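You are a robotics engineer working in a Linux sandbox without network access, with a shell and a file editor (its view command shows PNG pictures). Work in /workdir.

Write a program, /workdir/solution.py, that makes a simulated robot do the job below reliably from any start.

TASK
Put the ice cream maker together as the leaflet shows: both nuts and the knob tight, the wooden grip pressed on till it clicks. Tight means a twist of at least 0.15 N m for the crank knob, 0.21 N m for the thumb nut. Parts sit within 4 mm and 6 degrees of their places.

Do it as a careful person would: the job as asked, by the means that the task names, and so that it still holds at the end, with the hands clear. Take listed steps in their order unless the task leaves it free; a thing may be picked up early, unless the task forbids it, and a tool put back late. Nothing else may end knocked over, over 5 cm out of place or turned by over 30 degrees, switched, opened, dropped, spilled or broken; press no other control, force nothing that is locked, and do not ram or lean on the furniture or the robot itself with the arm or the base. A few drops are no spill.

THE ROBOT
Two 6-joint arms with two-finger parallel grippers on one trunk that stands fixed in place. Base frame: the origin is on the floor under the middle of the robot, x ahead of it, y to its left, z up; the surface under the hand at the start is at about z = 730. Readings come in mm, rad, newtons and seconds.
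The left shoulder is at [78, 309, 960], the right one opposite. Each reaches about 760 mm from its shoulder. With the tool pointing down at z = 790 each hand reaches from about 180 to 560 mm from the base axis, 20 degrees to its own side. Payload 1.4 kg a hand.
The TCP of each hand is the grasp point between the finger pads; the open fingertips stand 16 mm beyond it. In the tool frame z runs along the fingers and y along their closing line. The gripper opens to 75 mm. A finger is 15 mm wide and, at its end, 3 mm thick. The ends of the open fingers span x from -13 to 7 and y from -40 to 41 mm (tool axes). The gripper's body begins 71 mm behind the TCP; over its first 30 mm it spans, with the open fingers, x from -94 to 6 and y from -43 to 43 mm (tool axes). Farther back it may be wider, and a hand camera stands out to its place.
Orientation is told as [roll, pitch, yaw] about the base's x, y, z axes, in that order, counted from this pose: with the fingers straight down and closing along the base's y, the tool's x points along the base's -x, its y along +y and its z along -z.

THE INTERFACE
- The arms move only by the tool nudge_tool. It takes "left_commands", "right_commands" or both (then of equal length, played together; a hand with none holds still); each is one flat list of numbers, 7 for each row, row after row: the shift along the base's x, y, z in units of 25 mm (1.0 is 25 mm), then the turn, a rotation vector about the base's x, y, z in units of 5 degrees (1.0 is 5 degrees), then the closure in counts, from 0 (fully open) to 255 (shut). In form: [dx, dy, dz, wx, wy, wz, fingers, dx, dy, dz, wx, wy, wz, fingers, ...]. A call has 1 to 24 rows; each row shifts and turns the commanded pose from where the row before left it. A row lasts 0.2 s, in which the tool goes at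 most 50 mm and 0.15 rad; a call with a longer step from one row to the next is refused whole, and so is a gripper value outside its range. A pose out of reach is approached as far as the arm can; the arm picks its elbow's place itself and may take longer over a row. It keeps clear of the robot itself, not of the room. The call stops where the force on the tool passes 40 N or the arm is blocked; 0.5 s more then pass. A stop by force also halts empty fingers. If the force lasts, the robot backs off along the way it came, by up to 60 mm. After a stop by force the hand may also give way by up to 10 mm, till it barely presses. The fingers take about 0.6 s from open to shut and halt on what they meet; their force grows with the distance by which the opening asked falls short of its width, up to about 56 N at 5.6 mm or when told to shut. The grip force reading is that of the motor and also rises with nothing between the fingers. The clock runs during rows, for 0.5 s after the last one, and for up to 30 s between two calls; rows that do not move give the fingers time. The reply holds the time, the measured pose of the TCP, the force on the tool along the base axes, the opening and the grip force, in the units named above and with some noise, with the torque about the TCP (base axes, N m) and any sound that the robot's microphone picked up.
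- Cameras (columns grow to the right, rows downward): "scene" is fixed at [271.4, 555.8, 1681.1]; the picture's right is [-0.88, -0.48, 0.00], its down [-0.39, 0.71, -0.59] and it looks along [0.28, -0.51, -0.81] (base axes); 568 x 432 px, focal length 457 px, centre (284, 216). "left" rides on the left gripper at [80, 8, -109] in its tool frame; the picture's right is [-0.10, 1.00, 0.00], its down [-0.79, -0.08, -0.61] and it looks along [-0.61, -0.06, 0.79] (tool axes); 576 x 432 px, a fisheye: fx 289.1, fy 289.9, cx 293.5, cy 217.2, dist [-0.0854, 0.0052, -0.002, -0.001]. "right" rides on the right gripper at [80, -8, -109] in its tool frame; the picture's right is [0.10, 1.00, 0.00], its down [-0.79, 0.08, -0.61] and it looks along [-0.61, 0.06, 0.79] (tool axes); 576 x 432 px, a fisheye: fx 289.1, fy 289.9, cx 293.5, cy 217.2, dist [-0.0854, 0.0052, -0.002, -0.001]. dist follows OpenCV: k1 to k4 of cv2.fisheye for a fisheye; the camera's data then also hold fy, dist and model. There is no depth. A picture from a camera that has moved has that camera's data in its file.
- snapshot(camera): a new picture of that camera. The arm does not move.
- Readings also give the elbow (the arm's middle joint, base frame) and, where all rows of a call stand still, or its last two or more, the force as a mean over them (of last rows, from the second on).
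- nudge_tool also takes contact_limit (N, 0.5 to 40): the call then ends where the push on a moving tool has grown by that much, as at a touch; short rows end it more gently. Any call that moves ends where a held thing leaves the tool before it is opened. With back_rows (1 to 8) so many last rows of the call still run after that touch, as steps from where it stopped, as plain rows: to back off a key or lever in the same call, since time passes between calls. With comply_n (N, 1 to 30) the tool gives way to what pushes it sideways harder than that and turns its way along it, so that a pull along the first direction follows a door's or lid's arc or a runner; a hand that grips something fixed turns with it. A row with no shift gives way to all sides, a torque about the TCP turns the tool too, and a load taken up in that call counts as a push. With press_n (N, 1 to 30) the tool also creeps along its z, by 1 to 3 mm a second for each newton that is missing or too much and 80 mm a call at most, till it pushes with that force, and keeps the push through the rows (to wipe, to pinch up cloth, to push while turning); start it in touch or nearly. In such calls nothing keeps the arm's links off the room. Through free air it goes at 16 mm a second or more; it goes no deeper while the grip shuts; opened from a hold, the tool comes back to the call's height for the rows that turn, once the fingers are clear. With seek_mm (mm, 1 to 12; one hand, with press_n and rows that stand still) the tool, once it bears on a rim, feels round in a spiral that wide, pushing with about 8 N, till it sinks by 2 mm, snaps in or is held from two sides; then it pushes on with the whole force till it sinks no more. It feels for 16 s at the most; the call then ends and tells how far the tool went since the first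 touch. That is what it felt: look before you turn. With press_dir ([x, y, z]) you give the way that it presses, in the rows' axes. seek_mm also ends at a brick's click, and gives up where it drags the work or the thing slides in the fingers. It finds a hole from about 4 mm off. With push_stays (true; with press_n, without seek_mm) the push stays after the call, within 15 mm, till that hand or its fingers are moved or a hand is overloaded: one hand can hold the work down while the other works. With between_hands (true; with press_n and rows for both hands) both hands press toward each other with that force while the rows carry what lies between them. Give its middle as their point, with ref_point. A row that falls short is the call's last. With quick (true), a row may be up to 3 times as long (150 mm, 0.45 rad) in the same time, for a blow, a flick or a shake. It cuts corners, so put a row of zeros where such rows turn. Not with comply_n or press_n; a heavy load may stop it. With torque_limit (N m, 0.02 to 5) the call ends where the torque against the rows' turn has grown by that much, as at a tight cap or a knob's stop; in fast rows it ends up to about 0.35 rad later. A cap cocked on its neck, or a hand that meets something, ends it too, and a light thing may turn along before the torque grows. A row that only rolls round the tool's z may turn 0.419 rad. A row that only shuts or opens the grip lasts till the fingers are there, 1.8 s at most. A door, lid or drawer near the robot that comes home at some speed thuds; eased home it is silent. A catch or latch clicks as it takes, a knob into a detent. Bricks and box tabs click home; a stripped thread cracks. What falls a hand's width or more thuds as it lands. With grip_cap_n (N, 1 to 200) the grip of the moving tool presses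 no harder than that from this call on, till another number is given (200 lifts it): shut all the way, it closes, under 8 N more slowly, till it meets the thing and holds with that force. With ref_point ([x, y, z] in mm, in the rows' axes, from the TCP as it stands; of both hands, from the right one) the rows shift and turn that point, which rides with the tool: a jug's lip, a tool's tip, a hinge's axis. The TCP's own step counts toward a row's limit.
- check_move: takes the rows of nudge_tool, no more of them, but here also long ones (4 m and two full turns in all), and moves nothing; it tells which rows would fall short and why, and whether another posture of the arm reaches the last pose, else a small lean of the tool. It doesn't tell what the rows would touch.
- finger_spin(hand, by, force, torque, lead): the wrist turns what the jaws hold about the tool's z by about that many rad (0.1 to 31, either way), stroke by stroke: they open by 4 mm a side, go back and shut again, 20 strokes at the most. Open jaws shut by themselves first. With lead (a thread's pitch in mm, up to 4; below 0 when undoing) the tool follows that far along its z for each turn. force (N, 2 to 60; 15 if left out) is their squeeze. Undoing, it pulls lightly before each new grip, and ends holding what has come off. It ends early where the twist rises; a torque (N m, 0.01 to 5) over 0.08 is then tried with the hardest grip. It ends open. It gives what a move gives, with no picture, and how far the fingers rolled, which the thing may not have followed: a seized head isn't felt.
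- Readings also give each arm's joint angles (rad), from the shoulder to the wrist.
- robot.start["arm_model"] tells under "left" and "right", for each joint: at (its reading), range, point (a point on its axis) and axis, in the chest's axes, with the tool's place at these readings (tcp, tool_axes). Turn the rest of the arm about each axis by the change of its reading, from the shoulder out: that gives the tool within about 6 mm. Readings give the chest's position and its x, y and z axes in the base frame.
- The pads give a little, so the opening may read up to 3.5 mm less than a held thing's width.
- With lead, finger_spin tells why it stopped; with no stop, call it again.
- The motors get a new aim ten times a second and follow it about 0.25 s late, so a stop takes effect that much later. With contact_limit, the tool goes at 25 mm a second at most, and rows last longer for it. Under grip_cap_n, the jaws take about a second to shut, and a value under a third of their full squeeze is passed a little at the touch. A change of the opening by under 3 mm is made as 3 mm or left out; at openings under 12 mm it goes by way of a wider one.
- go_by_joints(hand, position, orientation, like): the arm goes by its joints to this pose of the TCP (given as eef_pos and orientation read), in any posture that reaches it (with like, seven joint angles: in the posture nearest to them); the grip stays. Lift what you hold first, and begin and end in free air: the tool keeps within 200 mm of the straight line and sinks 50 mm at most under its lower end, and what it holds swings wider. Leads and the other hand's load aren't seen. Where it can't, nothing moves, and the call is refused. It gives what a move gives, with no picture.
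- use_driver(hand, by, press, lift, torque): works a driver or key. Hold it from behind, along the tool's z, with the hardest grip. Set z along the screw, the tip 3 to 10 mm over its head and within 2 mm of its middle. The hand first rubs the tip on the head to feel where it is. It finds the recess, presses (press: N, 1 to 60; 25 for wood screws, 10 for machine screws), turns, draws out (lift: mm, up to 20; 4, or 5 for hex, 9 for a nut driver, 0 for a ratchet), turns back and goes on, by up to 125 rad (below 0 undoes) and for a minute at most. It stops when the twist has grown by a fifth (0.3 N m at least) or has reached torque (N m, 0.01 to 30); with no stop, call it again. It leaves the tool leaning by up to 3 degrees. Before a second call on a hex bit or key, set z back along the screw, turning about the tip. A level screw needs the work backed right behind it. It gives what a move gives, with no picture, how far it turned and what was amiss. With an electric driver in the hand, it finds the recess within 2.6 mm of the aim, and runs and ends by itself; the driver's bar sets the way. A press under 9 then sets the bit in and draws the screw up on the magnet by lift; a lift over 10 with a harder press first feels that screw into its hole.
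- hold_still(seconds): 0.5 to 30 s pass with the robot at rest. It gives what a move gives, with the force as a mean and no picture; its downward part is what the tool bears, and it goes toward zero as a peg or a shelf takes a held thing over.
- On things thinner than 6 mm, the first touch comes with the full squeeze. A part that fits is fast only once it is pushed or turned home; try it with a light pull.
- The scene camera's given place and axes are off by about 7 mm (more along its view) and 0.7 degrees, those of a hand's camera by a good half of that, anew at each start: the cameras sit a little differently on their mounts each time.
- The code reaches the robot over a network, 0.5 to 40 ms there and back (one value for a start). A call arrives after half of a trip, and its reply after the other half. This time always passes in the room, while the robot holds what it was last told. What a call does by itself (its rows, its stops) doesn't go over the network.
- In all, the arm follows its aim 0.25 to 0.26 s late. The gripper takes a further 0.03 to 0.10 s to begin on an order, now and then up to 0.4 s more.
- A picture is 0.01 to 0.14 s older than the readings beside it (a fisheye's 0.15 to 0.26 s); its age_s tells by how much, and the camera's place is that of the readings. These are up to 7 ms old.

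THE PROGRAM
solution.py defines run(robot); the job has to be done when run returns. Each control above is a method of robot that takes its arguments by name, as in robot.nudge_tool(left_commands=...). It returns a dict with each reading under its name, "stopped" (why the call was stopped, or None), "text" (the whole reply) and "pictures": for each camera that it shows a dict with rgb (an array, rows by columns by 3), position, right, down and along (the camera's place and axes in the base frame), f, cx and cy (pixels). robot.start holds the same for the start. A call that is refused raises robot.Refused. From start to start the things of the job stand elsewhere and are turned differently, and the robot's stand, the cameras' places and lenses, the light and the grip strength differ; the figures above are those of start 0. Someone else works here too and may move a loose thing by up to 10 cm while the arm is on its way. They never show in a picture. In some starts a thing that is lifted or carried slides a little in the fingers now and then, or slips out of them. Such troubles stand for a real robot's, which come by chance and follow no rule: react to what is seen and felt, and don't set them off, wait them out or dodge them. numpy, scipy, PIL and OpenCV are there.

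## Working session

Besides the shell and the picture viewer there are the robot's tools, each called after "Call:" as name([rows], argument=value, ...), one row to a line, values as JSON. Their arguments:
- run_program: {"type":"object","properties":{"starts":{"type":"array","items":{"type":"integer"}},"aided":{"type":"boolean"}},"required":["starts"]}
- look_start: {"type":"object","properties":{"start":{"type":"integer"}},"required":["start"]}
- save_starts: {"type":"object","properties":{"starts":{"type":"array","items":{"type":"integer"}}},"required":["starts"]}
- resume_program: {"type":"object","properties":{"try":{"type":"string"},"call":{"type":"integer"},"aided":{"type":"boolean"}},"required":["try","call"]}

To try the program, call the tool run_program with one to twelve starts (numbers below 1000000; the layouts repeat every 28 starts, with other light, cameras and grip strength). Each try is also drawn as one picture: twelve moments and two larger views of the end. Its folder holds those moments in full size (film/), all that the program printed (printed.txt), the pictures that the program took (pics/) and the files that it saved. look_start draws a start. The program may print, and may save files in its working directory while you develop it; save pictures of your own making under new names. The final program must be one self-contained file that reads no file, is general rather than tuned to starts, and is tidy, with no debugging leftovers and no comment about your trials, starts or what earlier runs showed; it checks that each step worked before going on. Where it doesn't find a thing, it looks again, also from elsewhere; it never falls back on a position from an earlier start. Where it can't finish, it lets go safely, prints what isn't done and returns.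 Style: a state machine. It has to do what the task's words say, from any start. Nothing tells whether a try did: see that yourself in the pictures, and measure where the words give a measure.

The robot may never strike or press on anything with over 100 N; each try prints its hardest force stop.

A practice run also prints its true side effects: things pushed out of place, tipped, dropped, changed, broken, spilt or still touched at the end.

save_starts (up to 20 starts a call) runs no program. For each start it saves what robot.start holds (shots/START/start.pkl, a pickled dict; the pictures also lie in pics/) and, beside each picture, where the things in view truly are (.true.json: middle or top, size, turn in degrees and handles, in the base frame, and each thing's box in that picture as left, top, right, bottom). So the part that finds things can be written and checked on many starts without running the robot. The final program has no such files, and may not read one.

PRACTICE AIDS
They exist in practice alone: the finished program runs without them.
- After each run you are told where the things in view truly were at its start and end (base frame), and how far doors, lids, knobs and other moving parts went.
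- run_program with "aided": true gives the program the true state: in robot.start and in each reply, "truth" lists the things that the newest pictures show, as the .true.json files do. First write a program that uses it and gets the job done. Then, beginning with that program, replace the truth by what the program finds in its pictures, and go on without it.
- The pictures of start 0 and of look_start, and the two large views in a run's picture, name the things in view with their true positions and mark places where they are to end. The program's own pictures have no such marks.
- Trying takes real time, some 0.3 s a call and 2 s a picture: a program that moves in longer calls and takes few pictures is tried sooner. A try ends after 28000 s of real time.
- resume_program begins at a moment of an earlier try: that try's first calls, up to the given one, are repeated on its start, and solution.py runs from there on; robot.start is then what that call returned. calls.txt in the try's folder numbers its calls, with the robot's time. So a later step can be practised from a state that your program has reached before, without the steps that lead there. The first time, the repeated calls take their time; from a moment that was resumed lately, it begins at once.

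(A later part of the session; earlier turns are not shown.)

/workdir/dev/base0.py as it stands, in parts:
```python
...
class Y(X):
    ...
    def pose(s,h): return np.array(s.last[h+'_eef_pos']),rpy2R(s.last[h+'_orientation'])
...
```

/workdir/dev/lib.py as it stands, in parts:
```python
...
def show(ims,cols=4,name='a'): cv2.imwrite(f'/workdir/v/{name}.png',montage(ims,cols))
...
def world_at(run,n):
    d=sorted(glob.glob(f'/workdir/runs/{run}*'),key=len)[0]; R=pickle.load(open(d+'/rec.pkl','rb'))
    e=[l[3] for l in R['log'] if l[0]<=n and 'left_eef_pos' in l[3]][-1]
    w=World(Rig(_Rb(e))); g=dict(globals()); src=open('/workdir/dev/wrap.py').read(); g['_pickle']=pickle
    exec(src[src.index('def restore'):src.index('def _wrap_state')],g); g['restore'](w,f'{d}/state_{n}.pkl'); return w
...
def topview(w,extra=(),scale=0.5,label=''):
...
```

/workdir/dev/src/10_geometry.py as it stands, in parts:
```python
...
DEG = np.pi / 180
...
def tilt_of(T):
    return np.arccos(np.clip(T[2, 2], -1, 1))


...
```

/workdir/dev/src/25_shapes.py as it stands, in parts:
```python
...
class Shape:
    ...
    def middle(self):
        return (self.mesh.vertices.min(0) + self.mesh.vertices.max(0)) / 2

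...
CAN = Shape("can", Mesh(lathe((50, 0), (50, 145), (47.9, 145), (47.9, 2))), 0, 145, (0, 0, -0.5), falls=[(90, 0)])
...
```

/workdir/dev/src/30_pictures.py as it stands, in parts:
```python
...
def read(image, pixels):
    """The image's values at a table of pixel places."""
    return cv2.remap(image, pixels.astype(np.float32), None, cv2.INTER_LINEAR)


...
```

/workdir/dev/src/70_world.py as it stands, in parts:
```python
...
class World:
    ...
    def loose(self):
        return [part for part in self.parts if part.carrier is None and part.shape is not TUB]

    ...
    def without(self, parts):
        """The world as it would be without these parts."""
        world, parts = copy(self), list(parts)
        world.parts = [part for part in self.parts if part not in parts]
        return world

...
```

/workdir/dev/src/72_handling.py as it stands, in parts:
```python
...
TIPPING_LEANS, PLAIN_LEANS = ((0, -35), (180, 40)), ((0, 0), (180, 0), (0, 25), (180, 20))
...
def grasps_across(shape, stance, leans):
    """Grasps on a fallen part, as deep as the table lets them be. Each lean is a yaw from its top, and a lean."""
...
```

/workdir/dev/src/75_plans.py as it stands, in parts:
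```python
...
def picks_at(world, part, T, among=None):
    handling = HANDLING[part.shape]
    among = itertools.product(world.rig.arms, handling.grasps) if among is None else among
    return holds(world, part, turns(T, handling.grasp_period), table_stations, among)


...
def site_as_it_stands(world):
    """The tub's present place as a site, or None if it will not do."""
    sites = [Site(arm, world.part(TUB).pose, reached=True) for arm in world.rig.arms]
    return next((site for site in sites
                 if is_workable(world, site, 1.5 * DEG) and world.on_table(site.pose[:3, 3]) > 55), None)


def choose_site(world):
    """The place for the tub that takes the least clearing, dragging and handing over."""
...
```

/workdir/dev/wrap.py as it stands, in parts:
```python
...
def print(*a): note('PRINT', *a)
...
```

View /workdir/runs/043_start1/film.png

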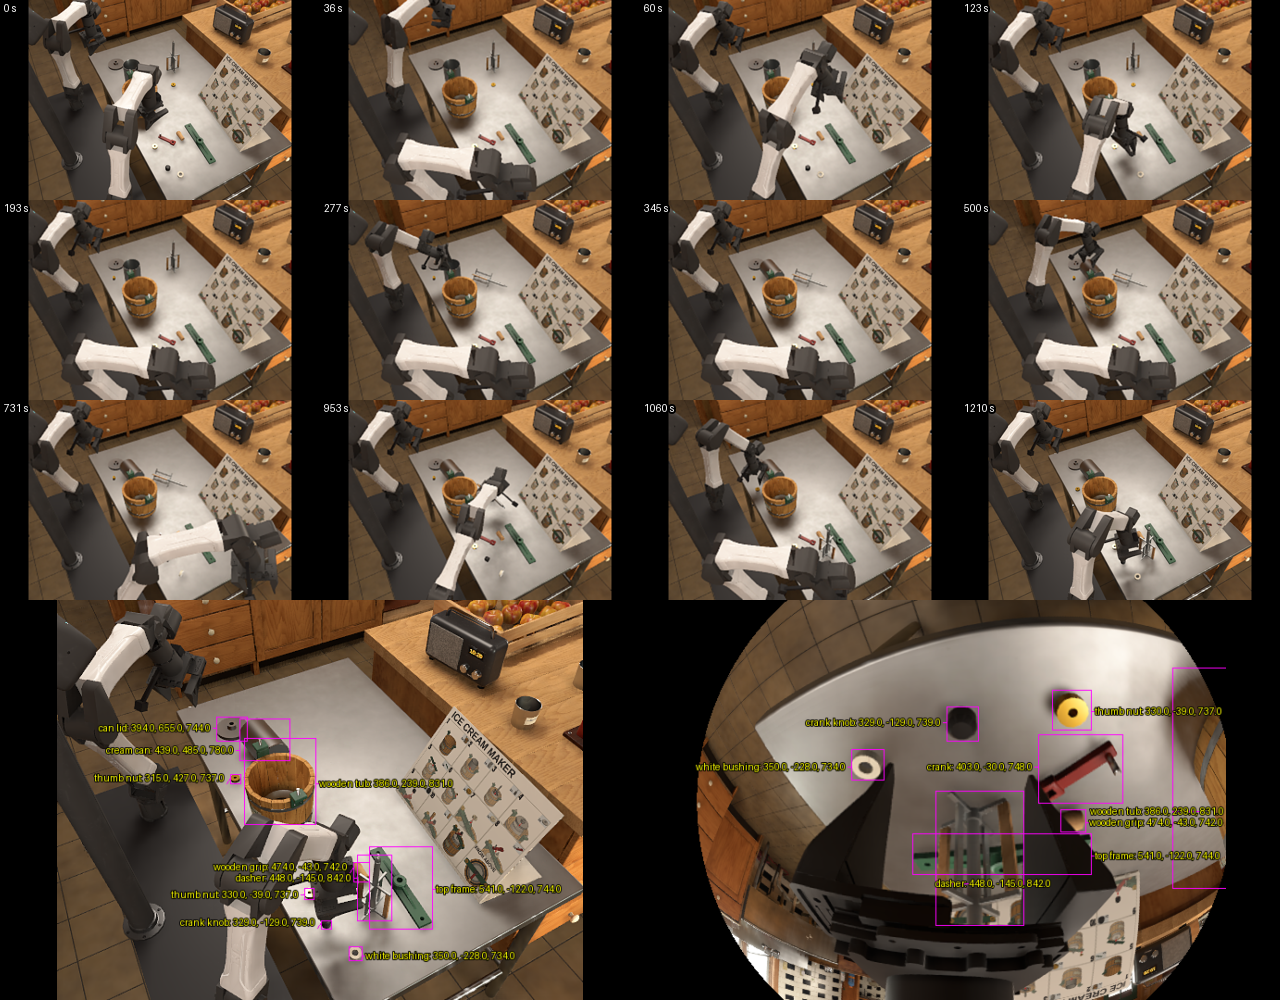

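```bash
cd /workdir; cat dev/src/25_shapes.py dev/src/55_finding.py dev/lib.py dev/ed.py; ls runs/043_start1 | head -50
```

```text
# ------------------------------------------------------------------ shapes

FINGER_SECTIONS = [(15.7, -5.8, 0, 2.85), (-10.7, -29.5, 0.9, 7.45),
                   (-49.2, -62, 3.25, 23.4), (-66, -90, 4, 23.5)]
PALM = Mesh(box((-94, 7), (-62, 62), (-80, -58)), box((-72, -14), (-30, 30), (-150, -80)))


@lru_cache(None)
def fingers(opening):
    return Mesh(*[loft([rectangle((back, 6), side * (opening / 2 + vec(inner, outer)), z)
                        for z, back, inner, outer in FINGER_SECTIONS]) for side in (1, -1)])


def ring(*profile, **options):
    return lathe(*profile, hollow=True, **options)


def square(half, z):
    return rectangle((-half, half), (-half, half), z)


@dataclass(eq=False)
class Shape:
    """A kind of part, with its underside at z = 0.

    It looks the same after a turn by period, or after any turn if that is 0.
    It is searched for by its outline at the height level, and by its tint
    against the table: redness, blueness and brightness. On the table it lies
    in the pose rest, or after a fall at one of the pairs of tilt and roll in falls.
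    """
    name: str
    mesh: Mesh
    period: float
    level: float
    tint: tuple
    rest: np.ndarray = field(default_factory=pose)
    falls: tuple = ()

    @cached_property
    def middle(self):
        return (self.mesh.vertices.min(0) + self.mesh.vertices.max(0)) / 2

    @cached_property
    def stances(self):
        """The shape in each of the ways that it can lie, the usual one first."""
        return [self, *[self.turned(rot_y(tilt * DEG) @ rot_z(roll * DEG)) for tilt, roll in self.falls]]

    def turned(self, rotation):
        """The shape as it touches the table when so turned."""
        level = -((self.mesh.vertices - self.middle) @ rotation[2]).min()
        return replace(self, rest=pose(level * UP, rotation) @ pose(-self.middle), level=level,
                       period=self.period if rotation[2, 2] < -0.99 else 2 * np.pi)


STUD_X, CRANK_PIN_X = 108.0, 72.3

TUB = Shape("tub", Mesh(
    ring((85.1, 0), (95, 149.3), (83.2, 149.3), (73.8, 11.2), (73.8, 0), sides=18, phase=0),
    ring((66.4, 11.2), (66.4, 33.2), (61, 33.2), (51.1, 19), (51.1, 11.2), sides=24),
    lathe((74, 0), (74, 11), sides=18, phase=0),
    *around(2, loft([rectangle((93.6, x), (-17.35, 17.35), z)
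                     for x, z in ((100.6, 128.4), (100.6, 171.7), (123.8, 171.7), (123.8, 180))]),
            lathe((4, 180), (4, 199.8), (2.8, 201), sides=16, x=STUD_X))), np.pi, 180, (-0.3, -0.15, -0.6))
CAN = Shape("can", Mesh(lathe((50, 0), (50, 145), (47.9, 145), (47.9, 2))), 0, 145, (0, 0, -0.5), falls=[(90, 0)])
DASHER = Shape("dasher", Mesh(
    lathe((9.6, 0), (9.6, 14.3), (6.8, 14.3), (6.8, 202.4), sides=20),
    loft([square(4.4, 202.4), square(4.4, 211.8), square(3.2, 215)]),
    lathe((2.7, 215), (2.7, 224), sides=12),
    *around(4, box((6, 44.1), (-2.6, 2.6), (0, 5.3)), box((6, 44.1), (-2.6, 2.6), (105.2, 110.1))),
    *around(2, box((32.6, 44.1), (-2.55, 2.55), (5.3, 105.2)),
            box((-1.2, 1.2), (20.1, 29.85), (5.3, 105.2)))), np.pi, 110, (0, 0, -0.3),
    falls=[(90, 45), (90, -45)])
LID = Shape("lid", Mesh(ring((54, 0), (54, 11.8), (16, 11.8), (16, 28), (7.5, 28), (7.5, 0))),
            0, 13, (0, 0, 0))
FRAME = Shape("top frame", Mesh(
    ring((17.9, 9.4), (17.9, 24.5), (15, 27.7), (7.7, 27.7), (7.7, 9.4), sides=24),
    box((-123.9, 123.9), (-17.9, 17.9), (0, 9.4)),
    *around(2, loft([rectangle((17.5, x), (-2.8, 2.8), z) for x, z in ((80, 9.4), (17.6, 21.3))]),
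            lathe((4.8, 9.3), (4.8, 9.5), sides=16, x=STUD_X))), np.pi, 9, (-0.35, -0.15, -0.6))
NUT = Shape("thumb nut", Mesh(ring((7.9, 0), (7.9, 5.2), (13.86, 5.2), (13.86, 14), (3.9, 14), (3.9, 0),
                                   sides=24)), 0, 13, (0.2, -0.7, -0.3), falls=[(90, 0), (179.9, 0)])
BUSHING = Shape("bushing", Mesh(ring((15.04, 0), (15.04, 8.9), (7.2, 8.9), (7.2, 0), sides=24)),
                0, 9, (0, -0.05, 0.3), falls=[(90, 0)])
CRANK = Shape("crank", Mesh(
    loft([square(11.45, 0), square(11.45, 11), square(4.8, 11), square(4.8, 0)], hollow=True),
    box((11.45, 81.6), (-7.5, 7.5), (0, 8.7)),
    lathe((3.9, 8.7), (3.9, 34.2), (2.6, 35.5), sides=12, x=CRANK_PIN_X)), 2 * np.pi, 9, (0.65, 0, -0.8),
    falls=[(90, 86.8), (90, -86.8)])
KNOB = Shape("knob", Mesh(lathe((11.8, 0), (11.8, 14), (7.9, 19), sides=24)), 0, 13, (0, 0, -1.3),
             falls=[(90, 0), (128, 0), (179.9, 0)])
GRIP = Shape("wooden grip", Mesh(lathe((4.5, 28), (4.5, 0), (11, 0), (11, 28), (13, 40), (11, 49), (6.5, 52),
                                       sides=24)), 2 * np.pi, 13, (0.2, -0.3, -0.1),
             pose((-26, 0, 11), rot_y(87 * DEG)))
TABLE_TOP = Shape("table", Mesh(box((-347, 347), (-598, 598), (-1, 0))), np.pi, 0, (0, 0, 0))


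# ----------------------------------------------------------------- finding

def lying(shape, T):
    """The shape's pose on the table at the place and turn of the level pose T."""
    return upright((*T[:2, 3], TABLE), yaw_of(T)) @ shape.rest


def stance_of(shape, T):
    """The one of the shape's stances that is nearest to the pose T."""
    ups = np.array(turns(T, shape.period))[:, 2, :3]
    return max(shape.stances, key=lambda stance: (ups @ stance.rest[2, :3]).max())


def settled(shape, T):
    """The pose in which the shape comes to lie on the table from the pose T."""
    stance = stance_of(shape, T)
    rest = lying(stance, upright((0, 0, 0), bearing(T[:3, 2 if tilt_of(stance.rest) > 0 else 0])))
    return moved(rest, (apply(T, shape.middle) - apply(rest, shape.middle)) * (1, 1, 0))


def views_of(shape, T, pictures, scenery, most):
    """The nearest pictures that show a good share of the shape."""
    points = apply(T, shape.mesh.vertices[::len(shape.mesh.vertices) // 20 + 1])
    near = sorted(pictures, key=lambda picture: length(picture.eye - apply(T, shape.middle)))
    good = (picture for picture in near if picture.sees(points, [*scenery, *picture.hand()]).mean() > 0.5)
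    return list(itertools.islice(good, most))


class Overview:
    """Pictures laid onto level planes over a patch of the room, and merged."""

    def __init__(self, pictures, scenery, low, high, step=2.0):
        self.pictures, self.low, self.step = pictures, vec(*low), step
        self.size = 8 * np.ceil((vec(*high) - low) / step / 8).astype(int)
        self.masks = [picture.mask(scenery, 3) for picture in pictures]

    @lru_cache(3)
    def layer(self, level):
        """The edges, the tints and the weight of the pictures at this height over the table."""
        cells = np.stack(np.meshgrid(*map(np.arange, self.size // 8)), -1) * 8 + 3.5
        points = np.dstack([self.low + cells * self.step, np.full(cells.shape[:2], TABLE + level)])
        sums = np.zeros((*self.size[::-1], 6), np.float32)
        for picture, mask in zip(self.pictures, self.masks):
            distance = length(points - picture.eye)
            weight = (picture.eye[2] - TABLE - level) / distance * (400 / distance) ** 2
            pixels, weight = (cv2.resize(table.astype(np.float32), self.size)
                              for table in (picture.project(points), np.maximum(weight, 0)))
            weight *= read(mask, pixels)
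            layers = np.dstack([grain_of(read(picture.tones, pixels)), read(picture.tints, pixels),
                                np.ones_like(weight)])
            sums += layers * weight[..., None]
        return sums[..., :2] / (sums[..., 5:] + 0.05), sums[..., 2:5] / (sums[..., 5:] + 1e-6)

    def footprint(self, shape, yaw):
        """The shape from above, down to its level."""
        corners = apply(upright((0, 0, 0), yaw) @ shape.rest, shape.mesh.corners)
        upward = shape.mesh.normals @ shape.rest[2, :3] > 0.1
        half = int(length(corners[..., :2]).max() / self.step) + 4
        image = np.zeros((3 * (2 * half + 1),) * 2, np.uint8)
        for face in corners[upward & (corners[..., 2].max(1) > shape.level - 3)]:
            cv2.fillPoly(image, [np.int32((3 * (face[:, :2] / self.step + half) + 1).round())], 255)
        return cv2.resize(image, None, fx=1 / 3, fy=1 / 3, interpolation=cv2.INTER_AREA) / np.float32(255)

    def candidates(self, shape, count):
        """The poses at which the edges and the tint suit the shape best."""
        grain, tints = self.layer(shape.level)
        planes = cv2.split(cv2.GaussianBlur(grain, (0, 0), 1.0))
        suits = np.exp(-0.5 * length((tints - shape.tint) / (0.2, 0.25, 0.7)) ** 2).astype(np.float32)
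        radius = length(apply(shape.rest, shape.mesh.vertices)[:, :2]).max()
        yaws = np.arange(0, shape.period + 1e-6, min(3 * self.step / radius, 0.25))
        best, best_yaw = np.zeros((2, *suits.shape), np.float32)
        for yaw in yaws:
            footprint = self.footprint(shape, yaw)
            edges = grain_of(cv2.merge([10 * footprint] * 3))
            score = sum(cv2.filter2D(plane, -1, edge / length(edges).sum(), borderType=cv2.BORDER_CONSTANT)
                        for plane, edge in zip(planes, cv2.split(edges)))
            score *= 0.2 + cv2.filter2D(suits, -1, footprint / footprint.sum())
            best_yaw[score > best] = yaw
            best = np.maximum(best, score)
        for _ in range(count):
            row, column = np.unravel_index(best.argmax(), best.shape)
            yield best[row, column], upright((*self.low + vec(column, row) * self.step, TABLE), best_yaw[row, column])
            cv2.circle(best, (int(column), int(row)), int(15 / self.step) + 2, -1, -1)

    def find(self, stances, scenery, taken):
        """The pose in one of these stances that fits best here, away from the places taken, or None."""
        best, best_merit = None, 0
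        for shape in stances:
            usual, lies = shape is stances[0], abs(shape.rest[2, 2]) < 0.9
            for score, T in self.candidates(shape, 6 if usual else 20):
                if score < best_merit or score < 0.1:
                    break
                if any(length(T[:2, 3] - place[:2]) < 20 for place in taken):
                    continue
                views = views_of(shape, T @ shape.rest, self.pictures, scenery, 6)
                for turn in (0, np.pi) if lies else (0, np.pi / 2) if shape is DASHER else (0,):
                    guess = T @ pose(rotation=rot_z(turn)) @ shape.rest
                    result = fit(shape.mesh, guess, spread(2.5, 2.5, 0.3, 4 if usual else 10), views, scenery)
                    if result.support > 0.3 and score * result.support > best_merit:
                        best, best_merit = result.pose, score * result.support
        return best
"""dev helpers: loads the final-code modules and adds drawing / parameter fitting"""
import pickle,glob,sys,time,json,os
import numpy as np
for _f in sorted(glob.glob('/workdir/dev/src/*.py')): exec(compile(open(_f).read(),_f,'exec'))
np.set_printoptions(precision=2,suppress=True,linewidth=220)
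SIDE={'left':1,'right':-1}
def montage(ims,cols):
    h=max(i.shape[0] for i in ims); w=max(i.shape[1] for i in ims)
    rows=(len(ims)+cols-1)//cols
    M=np.zeros((rows*h,cols*w,3),np.uint8)
    for k,i in enumerate(ims): M[k//cols*h:k//cols*h+i.shape[0],k%cols*w:k%cols*w+i.shape[1]]=i
    return M
def draw(pic,items,scenery=(),size=420,centre=None,half=None,gamma=0.7,fingers=True,label='',step=1,cols=None):
    tr=[]
    for mesh,T in items:
        oth=[(m,t) for m,t in items if m is not mesh or t is not T]
        tr.append(Trace(mesh,T,pic,[*scenery,*oth,*(pic.hand(mesh) if fingers else [])],1500).pixels)
    P=np.vstack(tr) if tr else np.zeros((0,2))
    if centre is None:
        if len(P)==0: centre,half=vec(288,216),288
        else: centre=(P.min(0)+P.max(0))/2; half=half or (P.max(0)-P.min(0)).max()/2*1.15+8
    s=size/(2*half); A=np.array([[s,0,size/2-s*centre[0]],[0,s,size/2-s*centre[1]]])
    im=cv2.warpAffine((255*(pic.rgb[:,:,::-1]/255)**gamma).astype(np.uint8),A,(size,size),flags=cv2.INTER_CUBIC)
    for k,p in enumerate(tr):
        for u in (p@A[:,:2].T+A[:,2])[::step]: cv2.circle(im,tuple((u*16).round().astype(int)),12,(cols or [(255,0,255),(255,255,0),(0,255,255),(255,80,0)])[k%len(cols or 'abcd')],-1,cv2.LINE_AA,4)
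    cv2.putText(im,label,(3,14),0,0.45,(0,255,255),1)
    return im
def show(ims,cols=4,name='a'): cv2.imwrite(f'/workdir/v/{name}.png',montage(ims,cols))
def fitparams(build,P,sig,obs,poses,doubts,reaches=(5,4,3,2.5,2,2,2),scen=None,picdoubt=None):
    """build(P,k)->Mesh for observation k; obs: list of (picture, pose index); poses fitted too"""
    names=list(sig); P=dict(P); P0=dict(P); n=len(names); pri=list(poses); poses=list(poses); m=len(poses)
    for reach in reaches:
        cache={}; Js=[];PL=[];ST=[]
        for k,(pic,g) in enumerate(obs):
            key=round(pic.opening) if build.__code__.co_argcount>1 else 0
            if key not in cache:
                b=(lambda p:build(p,pic)) if build.__code__.co_argcount>1 else build
                M=b(P); cache[key]=M,np.array([(b({**P,a:P[a]+0.01}).vertices-M.vertices)/0.01 for a in names])
            M,dV=cache[key]; T=poses[g]
            t=Trace(M,T,pic,(scen(k,poses) if scen else pic.hand()),900)
            if len(t.pixels)<4: continue
            X=apply(inverse(T),t.points); a,b=M.vertices[M.edges[:,0]],M.vertices[M.edges[:,1]]
            u=np.clip(((X[:,None]-a)*(b-a)).sum(-1)/((b-a)**2).sum(-1),0,1); e=length(a+u[...,None]*(b-a)-X[:,None]).argmin(1); u=u[np.arange(len(e)),e][:,None]
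            D=(dV[:,M.edges[e,0]]*(1-u)+dV[:,M.edges[e,1]]*u)@T[:3,:3].T
            J=np.zeros((len(X),n+6*m)); J[:,:n]=np.einsum('pni,ni->np',D,t.rates[:,:3]); J[:,n+6*g:n+6*g+6]=t.rates
            pl,st=t.peaks(reach); Js.append(J);PL.append(pl);ST.append(st)
        J,pl,st=map(np.vstack,(Js,PL,ST)); import scipy.linalg as sl
        K=sl.block_diag(np.diag([1/sig[a]**2 for a in names]),*[np.linalg.inv(d) for d in doubts])
        gone=np.r_[[P[a]-P0[a] for a in names],np.concatenate([np.concatenate(difference(a,b)) for a,b in zip(poses,pri)])]; x=np.zeros(len(K)); r=np.arange(len(J))
        for w in np.geomspace(reach/2,max(reach/4,0.6),6):
            lk=st*np.exp(-0.5*((pl-(J@x)[:,None])/w)**2); b=lk.argmax(1); W=J.T*lk[r,b]; H=K+W@J; x=np.linalg.solve(H,W@pl[r,b]-K@gone)
        for i,a in enumerate(names): P[a]+=x[i]
        poses=[moved(T,x[n+6*g:][:3],x[n+6*g:][3:6]) for g,T in enumerate(poses)]
    sd=np.sqrt(np.diag(np.linalg.inv(H)))
    print('support %.2f'%lk.max(1).mean(),' '.join(f'{a}={P[a]:.2f}({sd[i]:.2f})' for i,a in enumerate(names)))
    return P,poses
def old_dataset(run,cache=True):
    f=f'/workdir/runs/{run}/cal.pkl'
    L=[l for l in pickle.load(open(f'/workdir/runs/{run}/log.pkl','rb')) if l['hand']!='scene' and l['tag']!='hand']
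    P=[]; truth={}
    for l in L:
        h=l['hand']; s=SIDE[h]; R=l['read']
        q=inverse_kinematics(s,pose(R[h+'_eef_pos'],Rotation.from_euler('xyz',R[h+'_orientation']).as_matrix()@FINGERS_DOWN))
        q=(q+np.delete(R[h+'_joint angles'],2))/2
        qc=inverse_kinematics(s,pose(*l['cmd'][h])) if 'cmd' in l else None
        q=q+sag(s,q,(q-qc) if qc is not None else np.zeros(6)); T=forward(s,q)
        P.append(Picture(l['pic']['rgb'],Lens(l['pic']),s,q,R[h+'_gripper_width'],T,T@nominal_mount(s))); P[-1].tag=l['tag']
        for t in l['truth'] or []: truth.setdefault((t['name'],tuple(np.round(np.array(t['centre'])/30))),t)
    if cache and os.path.exists(f): res,C=pickle.load(open(f,'rb'))
    else:
        res=calibrate(P); C=[(p.tool,p.camera) for p in P]; pickle.dump((res,C),open(f,'wb'))
    for p,(a,b) in zip(P,C): p.tool,p.camera=a,b
    return P,list(truth.values()),res
def load(run):
    d=sorted(glob.glob(f'/workdir/runs/{run}*'),key=len)[0]; R=pickle.load(open(d+'/rec.pkl','rb'))
    F=sorted((f for f in glob.glob(d+'/pics/*.png') if not os.path.basename(f).startswith('000')),key=lambda f:int(os.path.basename(f).split('_')[0]))
    F=F[len(F)-len(R['pics']):]; P=[]
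    for e,f in zip(R['pics'],F):
        rgb=cv2.imread(f)[:,:,::-1].copy(); p=Picture(rgb,Lens({**e['shot'],'rgb':rgb}),e['side'],e['joints'],e['opening'],e['tool'],e['camera']); p.n=e['n']; p.truth=e['truth']; P.append(p)
    return P,R,d
def survey(run,cache=True):
    P,R,d=load(run); P=P[:20]; f=d+'/cal.pkl'; truth={}
    for p in P:
        for t in p.truth or []: truth.setdefault((t['name'],tuple(t['centre'])),t)
    if cache and os.path.exists(f): res,C=pickle.load(open(f,'rb'))
    else:
        res=calibrate(P); C=[(p.tool,p.camera) for p in P]; pickle.dump((res,C),open(f,'wb'))
    for p,(a,b) in zip(P,C): p.tool,p.camera=a,b
    return P,list(truth.values()),res
def tpose(t):
    T=upright((*t['centre'][:2],TABLE),t['yaw']*DEG); return T
def planeview(pic,T,origin,ux,uy,rx,ry,res,grid=10,gamma=0.7):
    xs=np.arange(rx[0],rx[1],res); ys=np.arange(ry[1],ry[0],-res)
    X=vec(*origin)+xs[None,:,None]*vec(*ux)+ys[:,None,None]*vec(*uy)
    im=cv2.remap((255*(pic.rgb[:,:,::-1]/255)**gamma).astype(np.uint8),pic.project(apply(T,X)).astype(np.float32),None,cv2.INTER_CUBIC)
    for x in range(int(np.ceil(rx[0]/grid)*grid),int(rx[1]),grid):
        u=int((x-rx[0])/res); cv2.putText(im,str(x),(u-8,10),0,0.3,(0,0,255),1)
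        for y in range(int(np.ceil(ry[0]/grid)*grid),int(ry[1]),grid): cv2.circle(im,(u,int((ry[1]-y)/res)),1,(255,0,255),-1)
    for y in range(int(np.ceil(ry[0]/grid)*grid),int(ry[1]),grid): cv2.putText(im,str(y),(0,int((ry[1]-y)/res)+3),0,0.3,(0,0,255),1)
    return im
def sideview(pic,T,at,rx,rz,res,grid=10):
    e=apply(inverse(T),pic.eye)-vec(*at); u=unit(np.cross(UP,e)); return planeview(pic,T,at,u,UP,rx,rz,res,grid)
_BUSH=Mesh(lathe((15,0),(15,9),(7,9),(7,0),hollow=True))
def to_truth(P,truth):
    """moves the pictures of a dataset into the truth's frame (yaw and shift from bushing and can)"""
    A=[];B=[]
    for t in truth:
        m={'cream can':Mesh(lathe((50,0),(50,140),(48.5,140),(48.5,2))),'white bushing':_BUSH}.get(t['name'])
        if m is None: continue
        T=tpose(t); c=vec(*t['centre']); pics=sorted([p for p in P if p.sees(c[None],p.hand())[0]],key=lambda p:length(p.eye-c))[:12]
        r=max((fit(m,moved(T,(dx,dy,-4)),spread(6,4),pics) for dx in (-12,0,12) for dy in (-14,0,14)),key=lambda r:r.support)
        A.append(r.pose[:3,3]); B.append(T[:3,3])
        if m is _BUSH: k=len(A)-1
    a=wrap(bearing(B[1]-B[0])-bearing(A[1]-A[0])); G=pose(B[k]-rot_z(a)@A[k],rot_z(a))
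    return G
def in_truth(run):
    P,truth,res=survey(run) if run[:3]>'011' else old_dataset(run); f=glob.glob(f'/workdir/runs/{run}')[0]+'/G.pkl'
    if not os.path.exists(f): pickle.dump(to_truth(P,truth),open(f,'wb'))
    G=pickle.load(open(f,'rb'))
    for p in P: p.tool,p.camera=G@p.tool,G@p.camera
    return P,truth,G
class _Rb:
    Refused=RuntimeError
    def __init__(s,start): s.start=start; s.n=0
def world_at(run,n):
    d=sorted(glob.glob(f'/workdir/runs/{run}*'),key=len)[0]; R=pickle.load(open(d+'/rec.pkl','rb'))
    e=[l[3] for l in R['log'] if l[0]<=n and 'left_eef_pos' in l[3]][-1]
    w=World(Rig(_Rb(e))); g=dict(globals()); src=open('/workdir/dev/wrap.py').read(); g['_pickle']=pickle
    exec(src[src.index('def restore'):src.index('def _wrap_state')],g); g['restore'](w,f'{d}/state_{n}.pkl'); return w
SH={s.name:s for s in list(globals().values()) if isinstance(s,Shape)}
def pic_at(run,n):
    P,R,d=load(run); k=[i for i,p in enumerate(P) if p.n>=n][0]; p=P[k]; p.e=R['pics'][k]; return p
def shot(run,n,names=None,over=True,**kw):
    """picture n with the fits made in it (or the believed poses of the named parts)"""
    p=pic_at(run,n); F={f[0]:f[2] for f in p.e['fits']}
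    items=[(SH[a].mesh,T) for a,T in F.items() if not names or a in names]+[(SH[a].mesh,T) for a,_,_,T in p.e['parts'] if names and a in names and a not in F]
    if 'at' in kw:
        nm,pt=kw.pop('at'); T=F.get(nm,[T for a,_,_,T in p.e['parts'] if a==nm][0]); kw['centre']=p.project(apply(T,pt))
    return draw(p,items if over else [],label=f'{n}',**kw)
def replay(run,side='left',aim0=None):
    """motor angles, aims (by summing the rows), wrench for each call"""
    d=sorted(glob.glob(f'/workdir/runs/{run}*'),key=len)[0]; R=pickle.load(open(d+'/rec.pkl','rb')); out=[]; s=SIDE[side]; C=None if aim0 is None else forward(s,aim0)
    for n,name,kw,e in R['log']:
        if 'left_eef_pos' not in e: continue
        a=Rig(_Rb(e)).arms[side=='right']
        if name=='nudge_tool' and side+'_commands' in kw and C is not None:
            for r in np.reshape(kw[side+'_commands'],(-1,7)): C=moved(C,r[:3]*25,r[3:6]*5*DEG)
        if C is None or e['stopped'] or 'press_n' in kw: C=forward(s,a.motors)
        out.append((n,name,a.motors,inverse_kinematics(s,C),np.r_[a.force,a.torque],e))
    return out
TRUE_NAME={'wooden tub':'tub','cream can':'can','dasher':'dasher','can lid':'lid','top frame':'top frame','thumb nut':'thumb nut','white bushing':'bushing','crank':'crank','crank knob':'knob','wooden grip':'wooden grip'}
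def truths(s):
    th={}
    for k in (s%28,s%28+28):
        for f in glob.glob(f'/workdir/shots/{k}/pics/000_*.true.json'):
            for t in json.load(open(f))['things']:
                if not any(o['name']==t['name'] and length(vec(*o['centre'])-t['centre'])<15 for o in th.values()): th[len(th)]=t
    return list(th.values())
def topview(w,extra=(),scale=0.5,label=''):
    im=np.full((int(900*scale),int(1500*scale),3),255,np.uint8); px=lambda P:np.int32(np.c_[(850-P[:,1])*scale,(900-P[:,0])*scale])
    cv2.polylines(im,[px(apply(w.table,TABLE_TOP.mesh.vertices[4:8]))],True,(150,150,150))
    for p in w.parts:
        for u in px(p.skin[::3]): cv2.circle(im,tuple(u),0,(200,80,0))
    for u in px(w.clutter): cv2.circle(im,tuple(u),1,(0,160,0))
    for s in (1,-1):
        for r in (5,340,488): cv2.circle(im,tuple(px(arm_base(s)[None])[0]),int(r*scale),(200,200,200))
    for shape,T in extra:
        for u in px(apply(T,shape.mesh.skin(4))[::3]): cv2.circle(im,tuple(u),0,(0,0,255))
    cv2.putText(im,label,(3,14),0,0.5,(0,0,0),1); return im
def srun(s): return [os.path.basename(d) for d in sorted(glob.glob(f'/workdir/runs/03[01]_start{s}')+glob.glob(f'/workdir/runs/029_start{s}'))][-1]
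def states(run):
    d=sorted(glob.glob(f'/workdir/runs/{run}*'),key=len)[0]; return sorted(int(f.split('_')[-1][:-4]) for f in glob.glob(d+'/state_*.pkl'))
def load_range(run,lo,hi):
    d=sorted(glob.glob(f'/workdir/runs/{run}*'),key=len)[0]; R=pickle.load(open(d+'/rec.pkl','rb'))
    F=sorted((f for f in glob.glob(d+'/pics/*.png') if not os.path.basename(f).startswith('000')),key=lambda f:int(os.path.basename(f).split('_')[0]))
    F=F[len(F)-len(R['pics']):]; P=[]
    for e,f in zip(R['pics'],F):
        if not lo<=e['n']<=hi: continue
        rgb=cv2.imread(f)[:,:,::-1].copy(); p=Picture(rgb,Lens({**e['shot'],'rgb':rgb}),e['side'],e['joints'],e['opening'],e['tool'],e['camera']); p.n=e['n']; p.truth=e['truth']; p.e=e; P.append(p)
    return P
import glob
def _f(f): return glob.glob(f'/workdir/dev/src/{f}*')[0] if f[0].isdigit() else '/workdir/dev/'+f
def sub(f,a,b):
    f=_f(f); s=open(f).read(); assert s.count(a)==1,(f,s.count(a),a); open(f,'w').write(s.replace(a,b))
def cut(f,a,b,new):
    f=_f(f); s=open(f).read(); assert s.count(a)==1,(f,s.count(a),a); i=s.index(a); j=s.index(b,i+1) if b else len(s); open(f,'w').write(s[:i]+new+s[j:])
calls.txt
film
film.png
notes.txt
pics
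printed.txt
rec.pkl
solution.py
state_290.pkl
state_300.pkl
state_309.pkl
state_318.pkl
state_333.pkl
state_347.pkl
state_348.pkl
state_352.pkl
state_354.pkl
state_416.pkl
state_426.pkl
state_428.pkl
state_490.pkl
state_500.pkl
state_512.pkl
state_525.pkl
state_535.pkl
state_536.pkl
state_552.pkl
state_570.pkl
state_571.pkl
state_584.pkl
state_597.pkl
state_606.pkl
state_607.pkl
state_617.pkl
state_628.pkl
state_642.pkl
state_654.pkl
state_665.pkl
state_679.pkl
```

```bash
cd /workdir; cat dev/src/60_arms.py dev/src/40_fitting.py dev/src/30_pictures.py
```

```text
# -------------------------------------------------------------------- arms

ROW_SHIFT, ROW_TURN = 45.0, 0.14
STRAIGHT_ELBOW = np.arctan2(-FOREARM[0], FOREARM[2])
STIFFNESS = vec(80, 80, 80, 10, 10, 6.5) * 1000
FRICTION = vec(0.25, 0.8, 0.5, 0.55, 0.5, 0.3) * DEG
WRIST_DRAG = 0.05


class Arm:
    """One arm. Poses and joints are true ones; aim and motors are the motors' angles."""

    def __init__(self, rig, name, side):
        self.rig, self.name, self.side = rig, name, side
        self.offsets, self.mount = np.zeros(6), nominal_mount(side)
        self.closure, self.held_width, self.trim = 0, 0.0, np.zeros(6)
        self.take_readings()
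        self.aim = self.motors

    def take_readings(self):
        """Takes the joint readings, made finer with the reading of the tool's pose."""
        q, position, angles, self.opening, self.force, self.torque = (
            np.array(self.rig.readings[f"{self.name}_{key}"], float) for key in
            ("joint angles", "eef_pos", "orientation", "gripper_width", "ft_force", "torque"))
        q, self.opening = np.delete(q, 2), float(self.opening)
        T = pose(position, Rotation.from_euler("xyz", angles).as_matrix() @ FINGERS_DOWN)
        weights = vec(5, 5, 5, 1000, 1000, 1000)
        J = weights[:, None] * jacobian(self.side, q, position)
        miss = weights * np.concatenate(difference(T, forward(self.side, q)))
        self.motors = q + np.linalg.solve(J.T @ J + 1e6 * np.eye(6), J.T @ miss)

    @property
    def joints(self):
        q = self.motors + self.offsets
        return q + sag(self.side, q, self.motors - self.aim)

    @property
    def pose(self):
        return self.pose_at(self.joints)

    def pose_at(self, q):
        return self.rig.stand @ forward(self.side, q)

    def leeway(self, q):
        """How far these angles are from the joints' ends and from a straight elbow."""
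        motors = q - self.offsets
        return min(*motors - JOINT_LOW, *JOINT_HIGH - motors, motors[2] - STRAIGHT_ELBOW - 10 * DEG)

    def angles_for(self, T, leeway=0.0):
        """The joint angles for this pose of the tool, or None if it is out of reach."""
        q = inverse_kinematics(self.side, inverse(self.rig.stand) @ T)
        return q if q is not None and self.leeway(q) >= leeway else None

    def within_reach(self, T):
        """The tool's pose, leaning outward a little if the arm cannot reach it otherwise."""
        axis = unit(np.cross(T[:3, 3] - arm_base(self.side), UP))
        leaning = (moved(T, turn=axis * lean * DEG) for lean in range(0, 13, 2))
        return next((other for other in leaning if self.angles_for(other, 3 * DEG) is not None), T)

    def motors_for(self, goal):
        """The motors' angles for true joint angles or for a pose of the tool."""
        q = goal if goal.ndim == 1 else self.angles_for(goal)
        if q is None:
            raise Setback(f"a pose is out of the {self.name} arm's reach")
        return q - self.offsets - sag(self.side, q)

    def rows(self, aims):
        poses = [forward(self.side, q) for q in (self.aim, *aims)]
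        steps = [difference(b, a) for a, b in zip(poses, poses[1:])]
        return [float(v) for shift, turn in steps for v in (*shift / 25, *turn / (5 * DEG), self.closure)]

    def send(self, aims, **options):
        """Takes the motors through these angles, one in each row. Returns whether a torque limit stopped them."""
        for start in range(0, len(aims), 24):
            batch = np.clip(aims[start:start + 24], JOINT_LOW + 0.005, JOINT_HIGH - 0.005)
            stopped = self.rig.call("nudge_tool", **{f"{self.name}_commands": self.rows(batch)}, **options)
            short = "out of reach" in self.rig.readings["text"]
            self.aim = self.motors if stopped or short else batch[-1]
            if stopped and "torque_limit" in options and "torque" in stopped:
                return True
            if stopped or short:
                raise Setback(f"the {self.name} arm did not get through ({stopped or 'out of reach'})")
        return False

    def paced(self, aims, speed):
        """Rows along a line through these angles that start and end gently."""
        aims = np.array([self.aim, *aims])
        aims = np.vstack([aims[:1], *[np.linspace(a, b, 5)[1:] for a, b in zip(aims, aims[1:])]])
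        poses = [forward(self.side, q) for q in aims]
        steps = [difference(b, a) for a, b in zip(poses, poses[1:])]
        spans = np.cumsum([0] + [max(length(s) / ROW_SHIFT, length(t) / ROW_TURN, 1e-6) for s, t in steps])
        count = int(spans[-1] / speed) + 3
        paces = np.minimum(np.minimum(np.arange(1, count + 1), np.arange(count, 0, -1)), 2.5)
        at = np.cumsum(paces) / paces.sum() * spans[-1]
        return list(np.column_stack([np.interp(at, spans, column) for column in aims.T]))

    def swing(self, *path, speed=1.0):
        """Goes by the joints through these true angles."""
        self.send(self.paced([self.motors_for(q) + self.trim for q in path], speed))

    def aims_along(self, *poses):
        """Aims along straight lines of the tool, each ahead of its joint by the friction."""
        start = self.pose
        path, slack = [self.motors], self.motors - self.motors_for(self.joints)
        for a, b in zip((start, *poses), poses):
            shift, turn = difference(b, a)
            count = int(max(length(shift) / 8, length(turn) / 0.05)) + 1
            path += [self.motors_for(between(a, b, k / count)) + slack for k in range(1, count + 1)]
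        path = np.array(path)
        ahead = np.tanh((path[1:] - path[np.maximum(np.arange(len(path) - 1) - 1, 0)]) / (0.15 * DEG))
        return path[1:] + self.trim + FRICTION * ahead

    def glide(self, *poses, speed=0.25, lead=0.0):
        """Takes the tool along straight lines through these poses."""
        self.send(self.paced(self.aims_along(*poses) + lead, speed))

    def push(self, force):
        """Adds this force to what the tool bears on."""
        self.send(self.paced([self.aim + self.give(force)], 0.25))

    def relax(self):
        """Stops pushing."""
        self.trim = np.zeros(6)
        self.send(self.paced([self.motors], 0.25))

    def settle(self, T, within, tries=4, speed=0.25):
        """Takes the tool to this pose through free air, and corrects till it is this near."""
        for _ in range(tries):
            self.glide(T, speed=speed)
            self.trim = np.clip(self.trim + 0.5 * (self.angles_for(T, -1) - self.joints), -4 * DEG, 4 * DEG)
            shift, turn = difference(T, self.pose)
            if length(shift * (1, 1, 0.6)) < within and length(turn) < within * 0.7 * DEG:
                return

    def give(self, force=(0, 0, 0), torque=(0, 0, 0), at=None):
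        """How far the aim has to lead the motors for this force and torque (N mm) at a point."""
        point = apply(inverse(self.rig.stand), self.pose[:3, 3] if at is None else at)
        return jacobian(self.side, self.joints, point).T @ np.r_[force, torque] / STIFFNESS

    def ask_width(self, width):
        """The fingers go to this width with the next rows."""
        self.closure = float(np.clip(255 * (1 - width / 75), 0, 255))

    def grip(self, width, force=200.0):
        """Opens to this width, or shuts with this force."""
        self.ask_width(width)
        self.send([self.aim] * 2, grip_cap_n=force)

    def look(self):
        self.rig.call("hold_still", seconds=0.5)
        shot = self.rig.robot.snapshot(camera=self.name)["pictures"][self.name]
        return Picture(shot["rgb"], Lens(shot), self.side, self.joints, self.opening,
                       self.pose, self.pose @ self.mount)


class Rig:
    """The robot with its newest readings. Its stand levels the base frame with the table."""

    def __init__(self, robot):
        self.robot, self.readings, self.stand, self.heard = robot, robot.start, pose(), ""
        self.arms = [Arm(self, "left", 1), Arm(self, "right", -1)]

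    def other(self, arm):
        return self.arms[arm is self.arms[0]]

    def call(self, control, **arguments):
        try:
            self.readings = getattr(self.robot, control)(**arguments)
        except self.robot.Refused as refusal:
            raise Setback(f"{control} was refused: {refusal}") from None
        for arm in self.arms:
            arm.take_readings()
        self.heard += str(self.readings.get("heard", ""))
        return self.readings["stopped"]

    def has_heard_click(self):
        return "click" in self.heard or "snap" in self.heard


# ------------------------------------------------- fitting meshes to pictures

def spread(shift=0.0, rise=0.0, tilt=0.0, spin=0.0):
    """The covariance of a pose, from mm and degrees."""
    return np.diag((vec(shift, shift, rise, tilt * DEG, tilt * DEG, spin * DEG) + 1e-5) ** 2)


def play(T, pivot, shifts, turns):
    """The covariance of the pose T from mm along, and degrees about, the axes of the pose pivot."""
    axes, none = pivot[:3, :3], np.zeros((3, 3))
    root = np.block([[axes * shifts, skew(pivot[:3, 3] - T[:3, 3]) @ axes * turns * DEG],
                     [none, axes * turns * DEG]])
    return root @ root.T + spread()


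@dataclass
class Fit:
    pose: np.ndarray
    support: float = 0.0
    count: int = 0
    covariance: np.ndarray = None


class Trace:
    """The outline of a mesh in one picture, and how it moves with the mesh's pose."""

    def __init__(self, mesh, T, picture, scenery, most):
        self.picture = picture
        eye = apply(inverse(T), picture.eye)
        points, directions = mesh.outline(eye, 0.008, most)
        keep = ~mesh.hides(eye, points)
        points, directions = apply(T, points[keep]), directions[keep] @ T[:3, :3].T
        sight = points - picture.eye
        aside = 0.008 * length(sight)[:, None] * unit(np.cross(sight, directions))
        keep = picture.sees(np.vstack([points + aside, points - aside]), scenery).reshape(2, -1).all(0)
        self.points, directions = points[keep], directions[keep]
        self.pixels = picture.project(self.points)
        flow = np.stack([picture.project(self.points + 0.01 * axis) - self.pixels
                         for axis in np.eye(3)], -1) / 0.01
        self.normals = unit(np.einsum("nij,nj->ni", flow, directions))[:, ::-1] * (1, -1)
        self.flow = np.concatenate([flow, -flow @ skew(self.points - T[:3, 3])], -1)
        self.rates = np.einsum("ni,nij->nj", self.normals, self.flow)

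    def supports(self, changes, blur):
        """How well the outline lies on edges after each of these changes of the pose."""
        grain = cv2.GaussianBlur(self.picture.grain, (0, 0), blur)
        pixels = self.pixels + (changes @ self.flow.reshape(-1, 6).T).reshape(len(changes), -1, 2)
        return np.einsum("kni,ni->k", read(grain, pixels), doubled(self.normals))

    def peaks(self, reach):
        """The places of the edges across the outline, and their strengths."""
        steps = np.arange(-reach - 1, reach + 1.01, 0.5)
        across = self.pixels[:, None] + steps[:, None] * self.normals[:, None]
        along = self.normals[:, None, ::-1] * (1, -1)
        strips = [read(self.picture.tones, across + k * along) for k in (-1.2, 0, 1.2)]
        mean = sum(strips) / 3
        slope = length(mean[:, 2:] - mean[:, :-2])
        askew = length(strips[2] - strips[0])[:, 2:-2] / 2.4
        before, here, after = slope[:, :-2], slope[:, 1:-1], slope[:, 2:]
        places = steps[2:-2] + 0.25 * (after - before) / np.maximum(2 * here - before - after, 1e-6)
        peak = (here > before) & (here >= after)
        return np.where(peak, places, 99), peak * here ** 2 / (here ** 2 + 4.0 ** 2 + 6 * askew ** 2)


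def traces_of(mesh, T, pictures, scenery, most):
    traces = [Trace(mesh, T, picture, [*scenery, *picture.hand(but=mesh)], most)
              for picture in pictures]
    return [trace for trace in traces if len(trace.pixels) > 3]


def refine(mesh, prior, T, doubt, pictures, scenery, reaches=(4, 2.5, 2)):
    """Draws the mesh's outline onto the nearest edges, from the pose T on."""
    stiffness, result = np.linalg.inv(doubt), Fit(prior, covariance=doubt)
    for reach in reaches:
        traces = traces_of(mesh, T, pictures, scenery, 700)
        if not traces:
            break
        places, strengths = map(np.vstack, zip(*[trace.peaks(reach) for trace in traces]))
        rates, rows = np.vstack([trace.rates for trace in traces]), np.arange(len(places))
        gone, change = np.concatenate(difference(T, prior)), np.zeros(6)
        for width in np.geomspace(reach / 2, max(reach / 4, 0.6), 6):
            misses = places - (rates @ change)[:, None]
            likely = strengths * np.exp(-0.5 * (misses / width) ** 2)
            best = likely.argmax(1)
            weighted = rates.T * likely[rows, best]
            information = stiffness + weighted @ rates
            change = np.linalg.solve(information, weighted @ places[rows, best] - stiffness @ gone)
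        T = moved(T, change[:3], change[3:])
        result = Fit(T, likely.max(1).mean(), len(rows), np.linalg.inv(information))
    return result


def fit(mesh, prior, doubt, pictures, scenery=()):
    """The pose near the prior, within the covariance doubt, that suits the pictures best."""
    traces = traces_of(mesh, prior, pictures, scenery, 250)
    if not traces:
        return Fit(prior, covariance=doubt)
    draws = np.random.default_rng(0).normal(size=(1000, 6)) @ np.linalg.cholesky(doubt).T
    changes = draws * np.linspace(0, 1.6, 1000)[:, None]
    for blur, share in ((2.2, 0.3), (1.5, 0.12)):
        best = np.argsort(-sum(trace.supports(changes, blur) for trace in traces))[:20]
        changes = np.vstack([changes[best], changes[best].repeat(25, 0) + share * draws[:500]])
    scores = sum(trace.supports(changes, 1.0) for trace in traces)
    rates = np.vstack([trace.rates for trace in traces])
    results = []
    while len(results) < 3 and np.isfinite(scores.max()):
        change = changes[scores.argmax()]
        start = moved(prior, change[:3], change[3:])
        results.append(refine(mesh, prior, start, doubt, pictures, scenery))
        scores[np.abs((changes - change) @ rates.T).mean(1) < 2] = -np.inf
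    return max(results, key=lambda result: result.support)


# ---------------------------------------------------------------- pictures

class Lens:
    """The fisheye of a hand camera."""

    def __init__(self, shot):
        self.focus = 1.001 * vec(shot["f"], shot["fy"])
        self.centre = vec(shot["cx"] + 0.6, shot["cy"] + 0.5)
        self.size = shot["rgb"].shape[:2]
        self.terms = [*np.array(shot["dist"])[::-1], 1.0]

    def bend(self, angle):
        return angle * np.polyval(np.array(self.terms, angle.dtype), angle * angle)

    def project(self, points):
        radius = np.hypot(points[..., 0], points[..., 1]) + 1e-9
        scale = self.bend(np.minimum(np.arctan2(radius, points[..., 2]), 1.6)) / radius
        return points[..., :2] * scale[..., None] * self.focus + self.centre

    def rays(self, pixels):
        plane = (pixels - self.centre) / self.focus
        angles = np.linspace(0, 1.6, 2000)
        angle = np.interp(length(plane), self.bend(angles), angles)[..., None]
        return np.concatenate([unit(plane) * np.sin(angle), np.cos(angle)], -1)

    def covers(self, pixels):
        inside = (pixels > 3) & (pixels < vec(*self.size[::-1]) - 4)
        return inside.all(-1) & (length(pixels - self.centre) < 278)


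def read(image, pixels):
    """The image's values at a table of pixel places."""
    return cv2.remap(image, pixels.astype(np.float32), None, cv2.INTER_LINEAR)


def grain_of(image):
    """The edges as vectors of twice their angle, of a length that levels off at 1."""
    dx, dy = (cv2.Scharr(image, -1, *way, scale=1 / 32) for way in ((1, 0), (0, 1)))
    channels = np.ones(3, np.float32)
    a, b = (dx * dx - dy * dy) @ channels, 2 * (dx * dy) @ channels
    return np.stack([a, b], -1) / (np.hypot(a, b) + 4.0 ** 2)[..., None]


def doubled(normals):
    return np.stack([normals[..., 0] ** 2 - normals[..., 1] ** 2,
                     2 * normals[..., 0] * normals[..., 1]], -1)


@dataclass(eq=False)
class Picture:
    rgb: np.ndarray
    lens: Lens
    side: int
    joints: np.ndarray
    opening: float
    tool: np.ndarray
    camera: np.ndarray

    @cached_property
    def tones(self):
        """The colours, smoothed and with the dark ones spread out."""
        return cv2.GaussianBlur(255 * (self.rgb.astype(np.float32) / 255 + 0.02) ** 0.65, (0, 0), 0.7)

    @cached_property
    def grain(self):
        return grain_of(self.tones)

    @cached_property
    def tints(self):
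        """Redness, blueness and brightness against the bright, grey table top."""
        red, green, blue = cv2.split(np.log(self.tones))
        tints = np.dstack([red - green, blue - green, green]) / 0.65
        sample = tints[::4, ::4].reshape(-1, 3)
        grey = sample[(length(sample[:, :2]) < 0.25) & (sample[:, 2] > np.percentile(sample[:, 2], 65))]
        return tints - np.median(grey if len(grey) else sample, 0)

    @property
    def eye(self):
        return self.camera[:3, 3]

    def project(self, points):
        return self.lens.project(apply(inverse(self.camera), points))

    def hand(self, but=None):
        """The meshes of the hand that bears the camera, with their pose."""
        return [(mesh, self.tool) for mesh in (fingers(round(self.opening)), PALM) if mesh is not but]

    def mask(self, scenery, margin):
        """The pixels that show neither the hand nor the scenery."""
        mask = np.zeros(self.lens.size, np.uint8)
        cv2.circle(mask, np.intp(self.lens.centre), 280, 1, -1)
        shares = np.linspace(0, 1, 4, endpoint=False)[:, None]
        for mesh, T in [*scenery, *self.hand()]:
            corners = mesh.corners[mesh.facing(apply(inverse(T), self.eye)) & mesh.real][:, :, None]
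            rims = corners + shares * (np.roll(corners, 1, 1) - corners)
            rims = self.project(apply(T, rims.reshape(len(corners), -1, 3)))
            for rim in rims[self.lens.covers(rims).any(1)]:
                cv2.fillPoly(mask, [np.int32(rim.round())], 0)
        return cv2.erode(mask, np.ones((2 * margin + 1,) * 2), borderValue=0)

    def sees(self, points, scenery):
        """Which points are in the picture and hidden by no (mesh, pose) of the scenery."""
        seen = self.lens.covers(self.project(points))
        for mesh, T in scenery:
            local = inverse(T)
            seen[seen] = ~mesh.hides(apply(local, self.eye), apply(local, points[seen]))
        return seen
```

```bash
cd /workdir; cat > /tmp/a.py <<'E'
exec(open('dev/lib.py').read())
w=world_at('043_start1',500); can=w.part(CAN); print(can.pose.round(2), can.middle, [ (p.shape.name,p.middle.round()) for p in w.parts])
site=site_as_it_stands(w) or choose_site(w); print(site.arm.name, site.reached)
part=can
tipping=list(itertools.product(w.rig.arms, grasps_across(part.shape, part.stance, TIPPING_LEANS)))
tips=picks_at(w,part,part.pose,tipping)
for (a,g),(c,T) in tips.items(): print(a.name, round(180-tilt_of(g.tool)/DEG), c, T[:3,3].round(), round(180-tilt_of(T)/DEG))
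w2=w.without(o for o in w.loose() if o is not can)
tips=picks_at(w2,part,part.pose,tipping); print('alone')
for (a,g),(c,T) in tips.items(): print(a.name, round(180-tilt_of(g.tool)/DEG), c, T[:3,3].round(), round(180-tilt_of(T)/DEG))
show([topview(w)],1)
E
python3 /tmp/a.py
```

```text
[[  0.     1.     0.06 441.45]
 [ -0.02   0.06  -1.   547.06]
 [ -1.    -0.     0.02 780.85]
 [  0.     0.     0.     1.  ]] [445.47 474.68 781.96] [('tub', array([387., 229., 832.])), ('can', array([445., 475., 782.])), ('dasher', array([625., 308., 762.])), ('lid', array([404., 645., 744.])), ('top frame', array([ 535., -138.,  744.])), ('thumb nut', array([340., 518., 745.])), ('thumb nut', array([325., -48., 736.])), ('bushing', array([ 360., -239.,  746.])), ('crank', array([399., -42., 748.])), ('knob', array([ 344., -141.,  742.])), ('wooden grip', array([469., -57., 742.]))]
left True
alone
```

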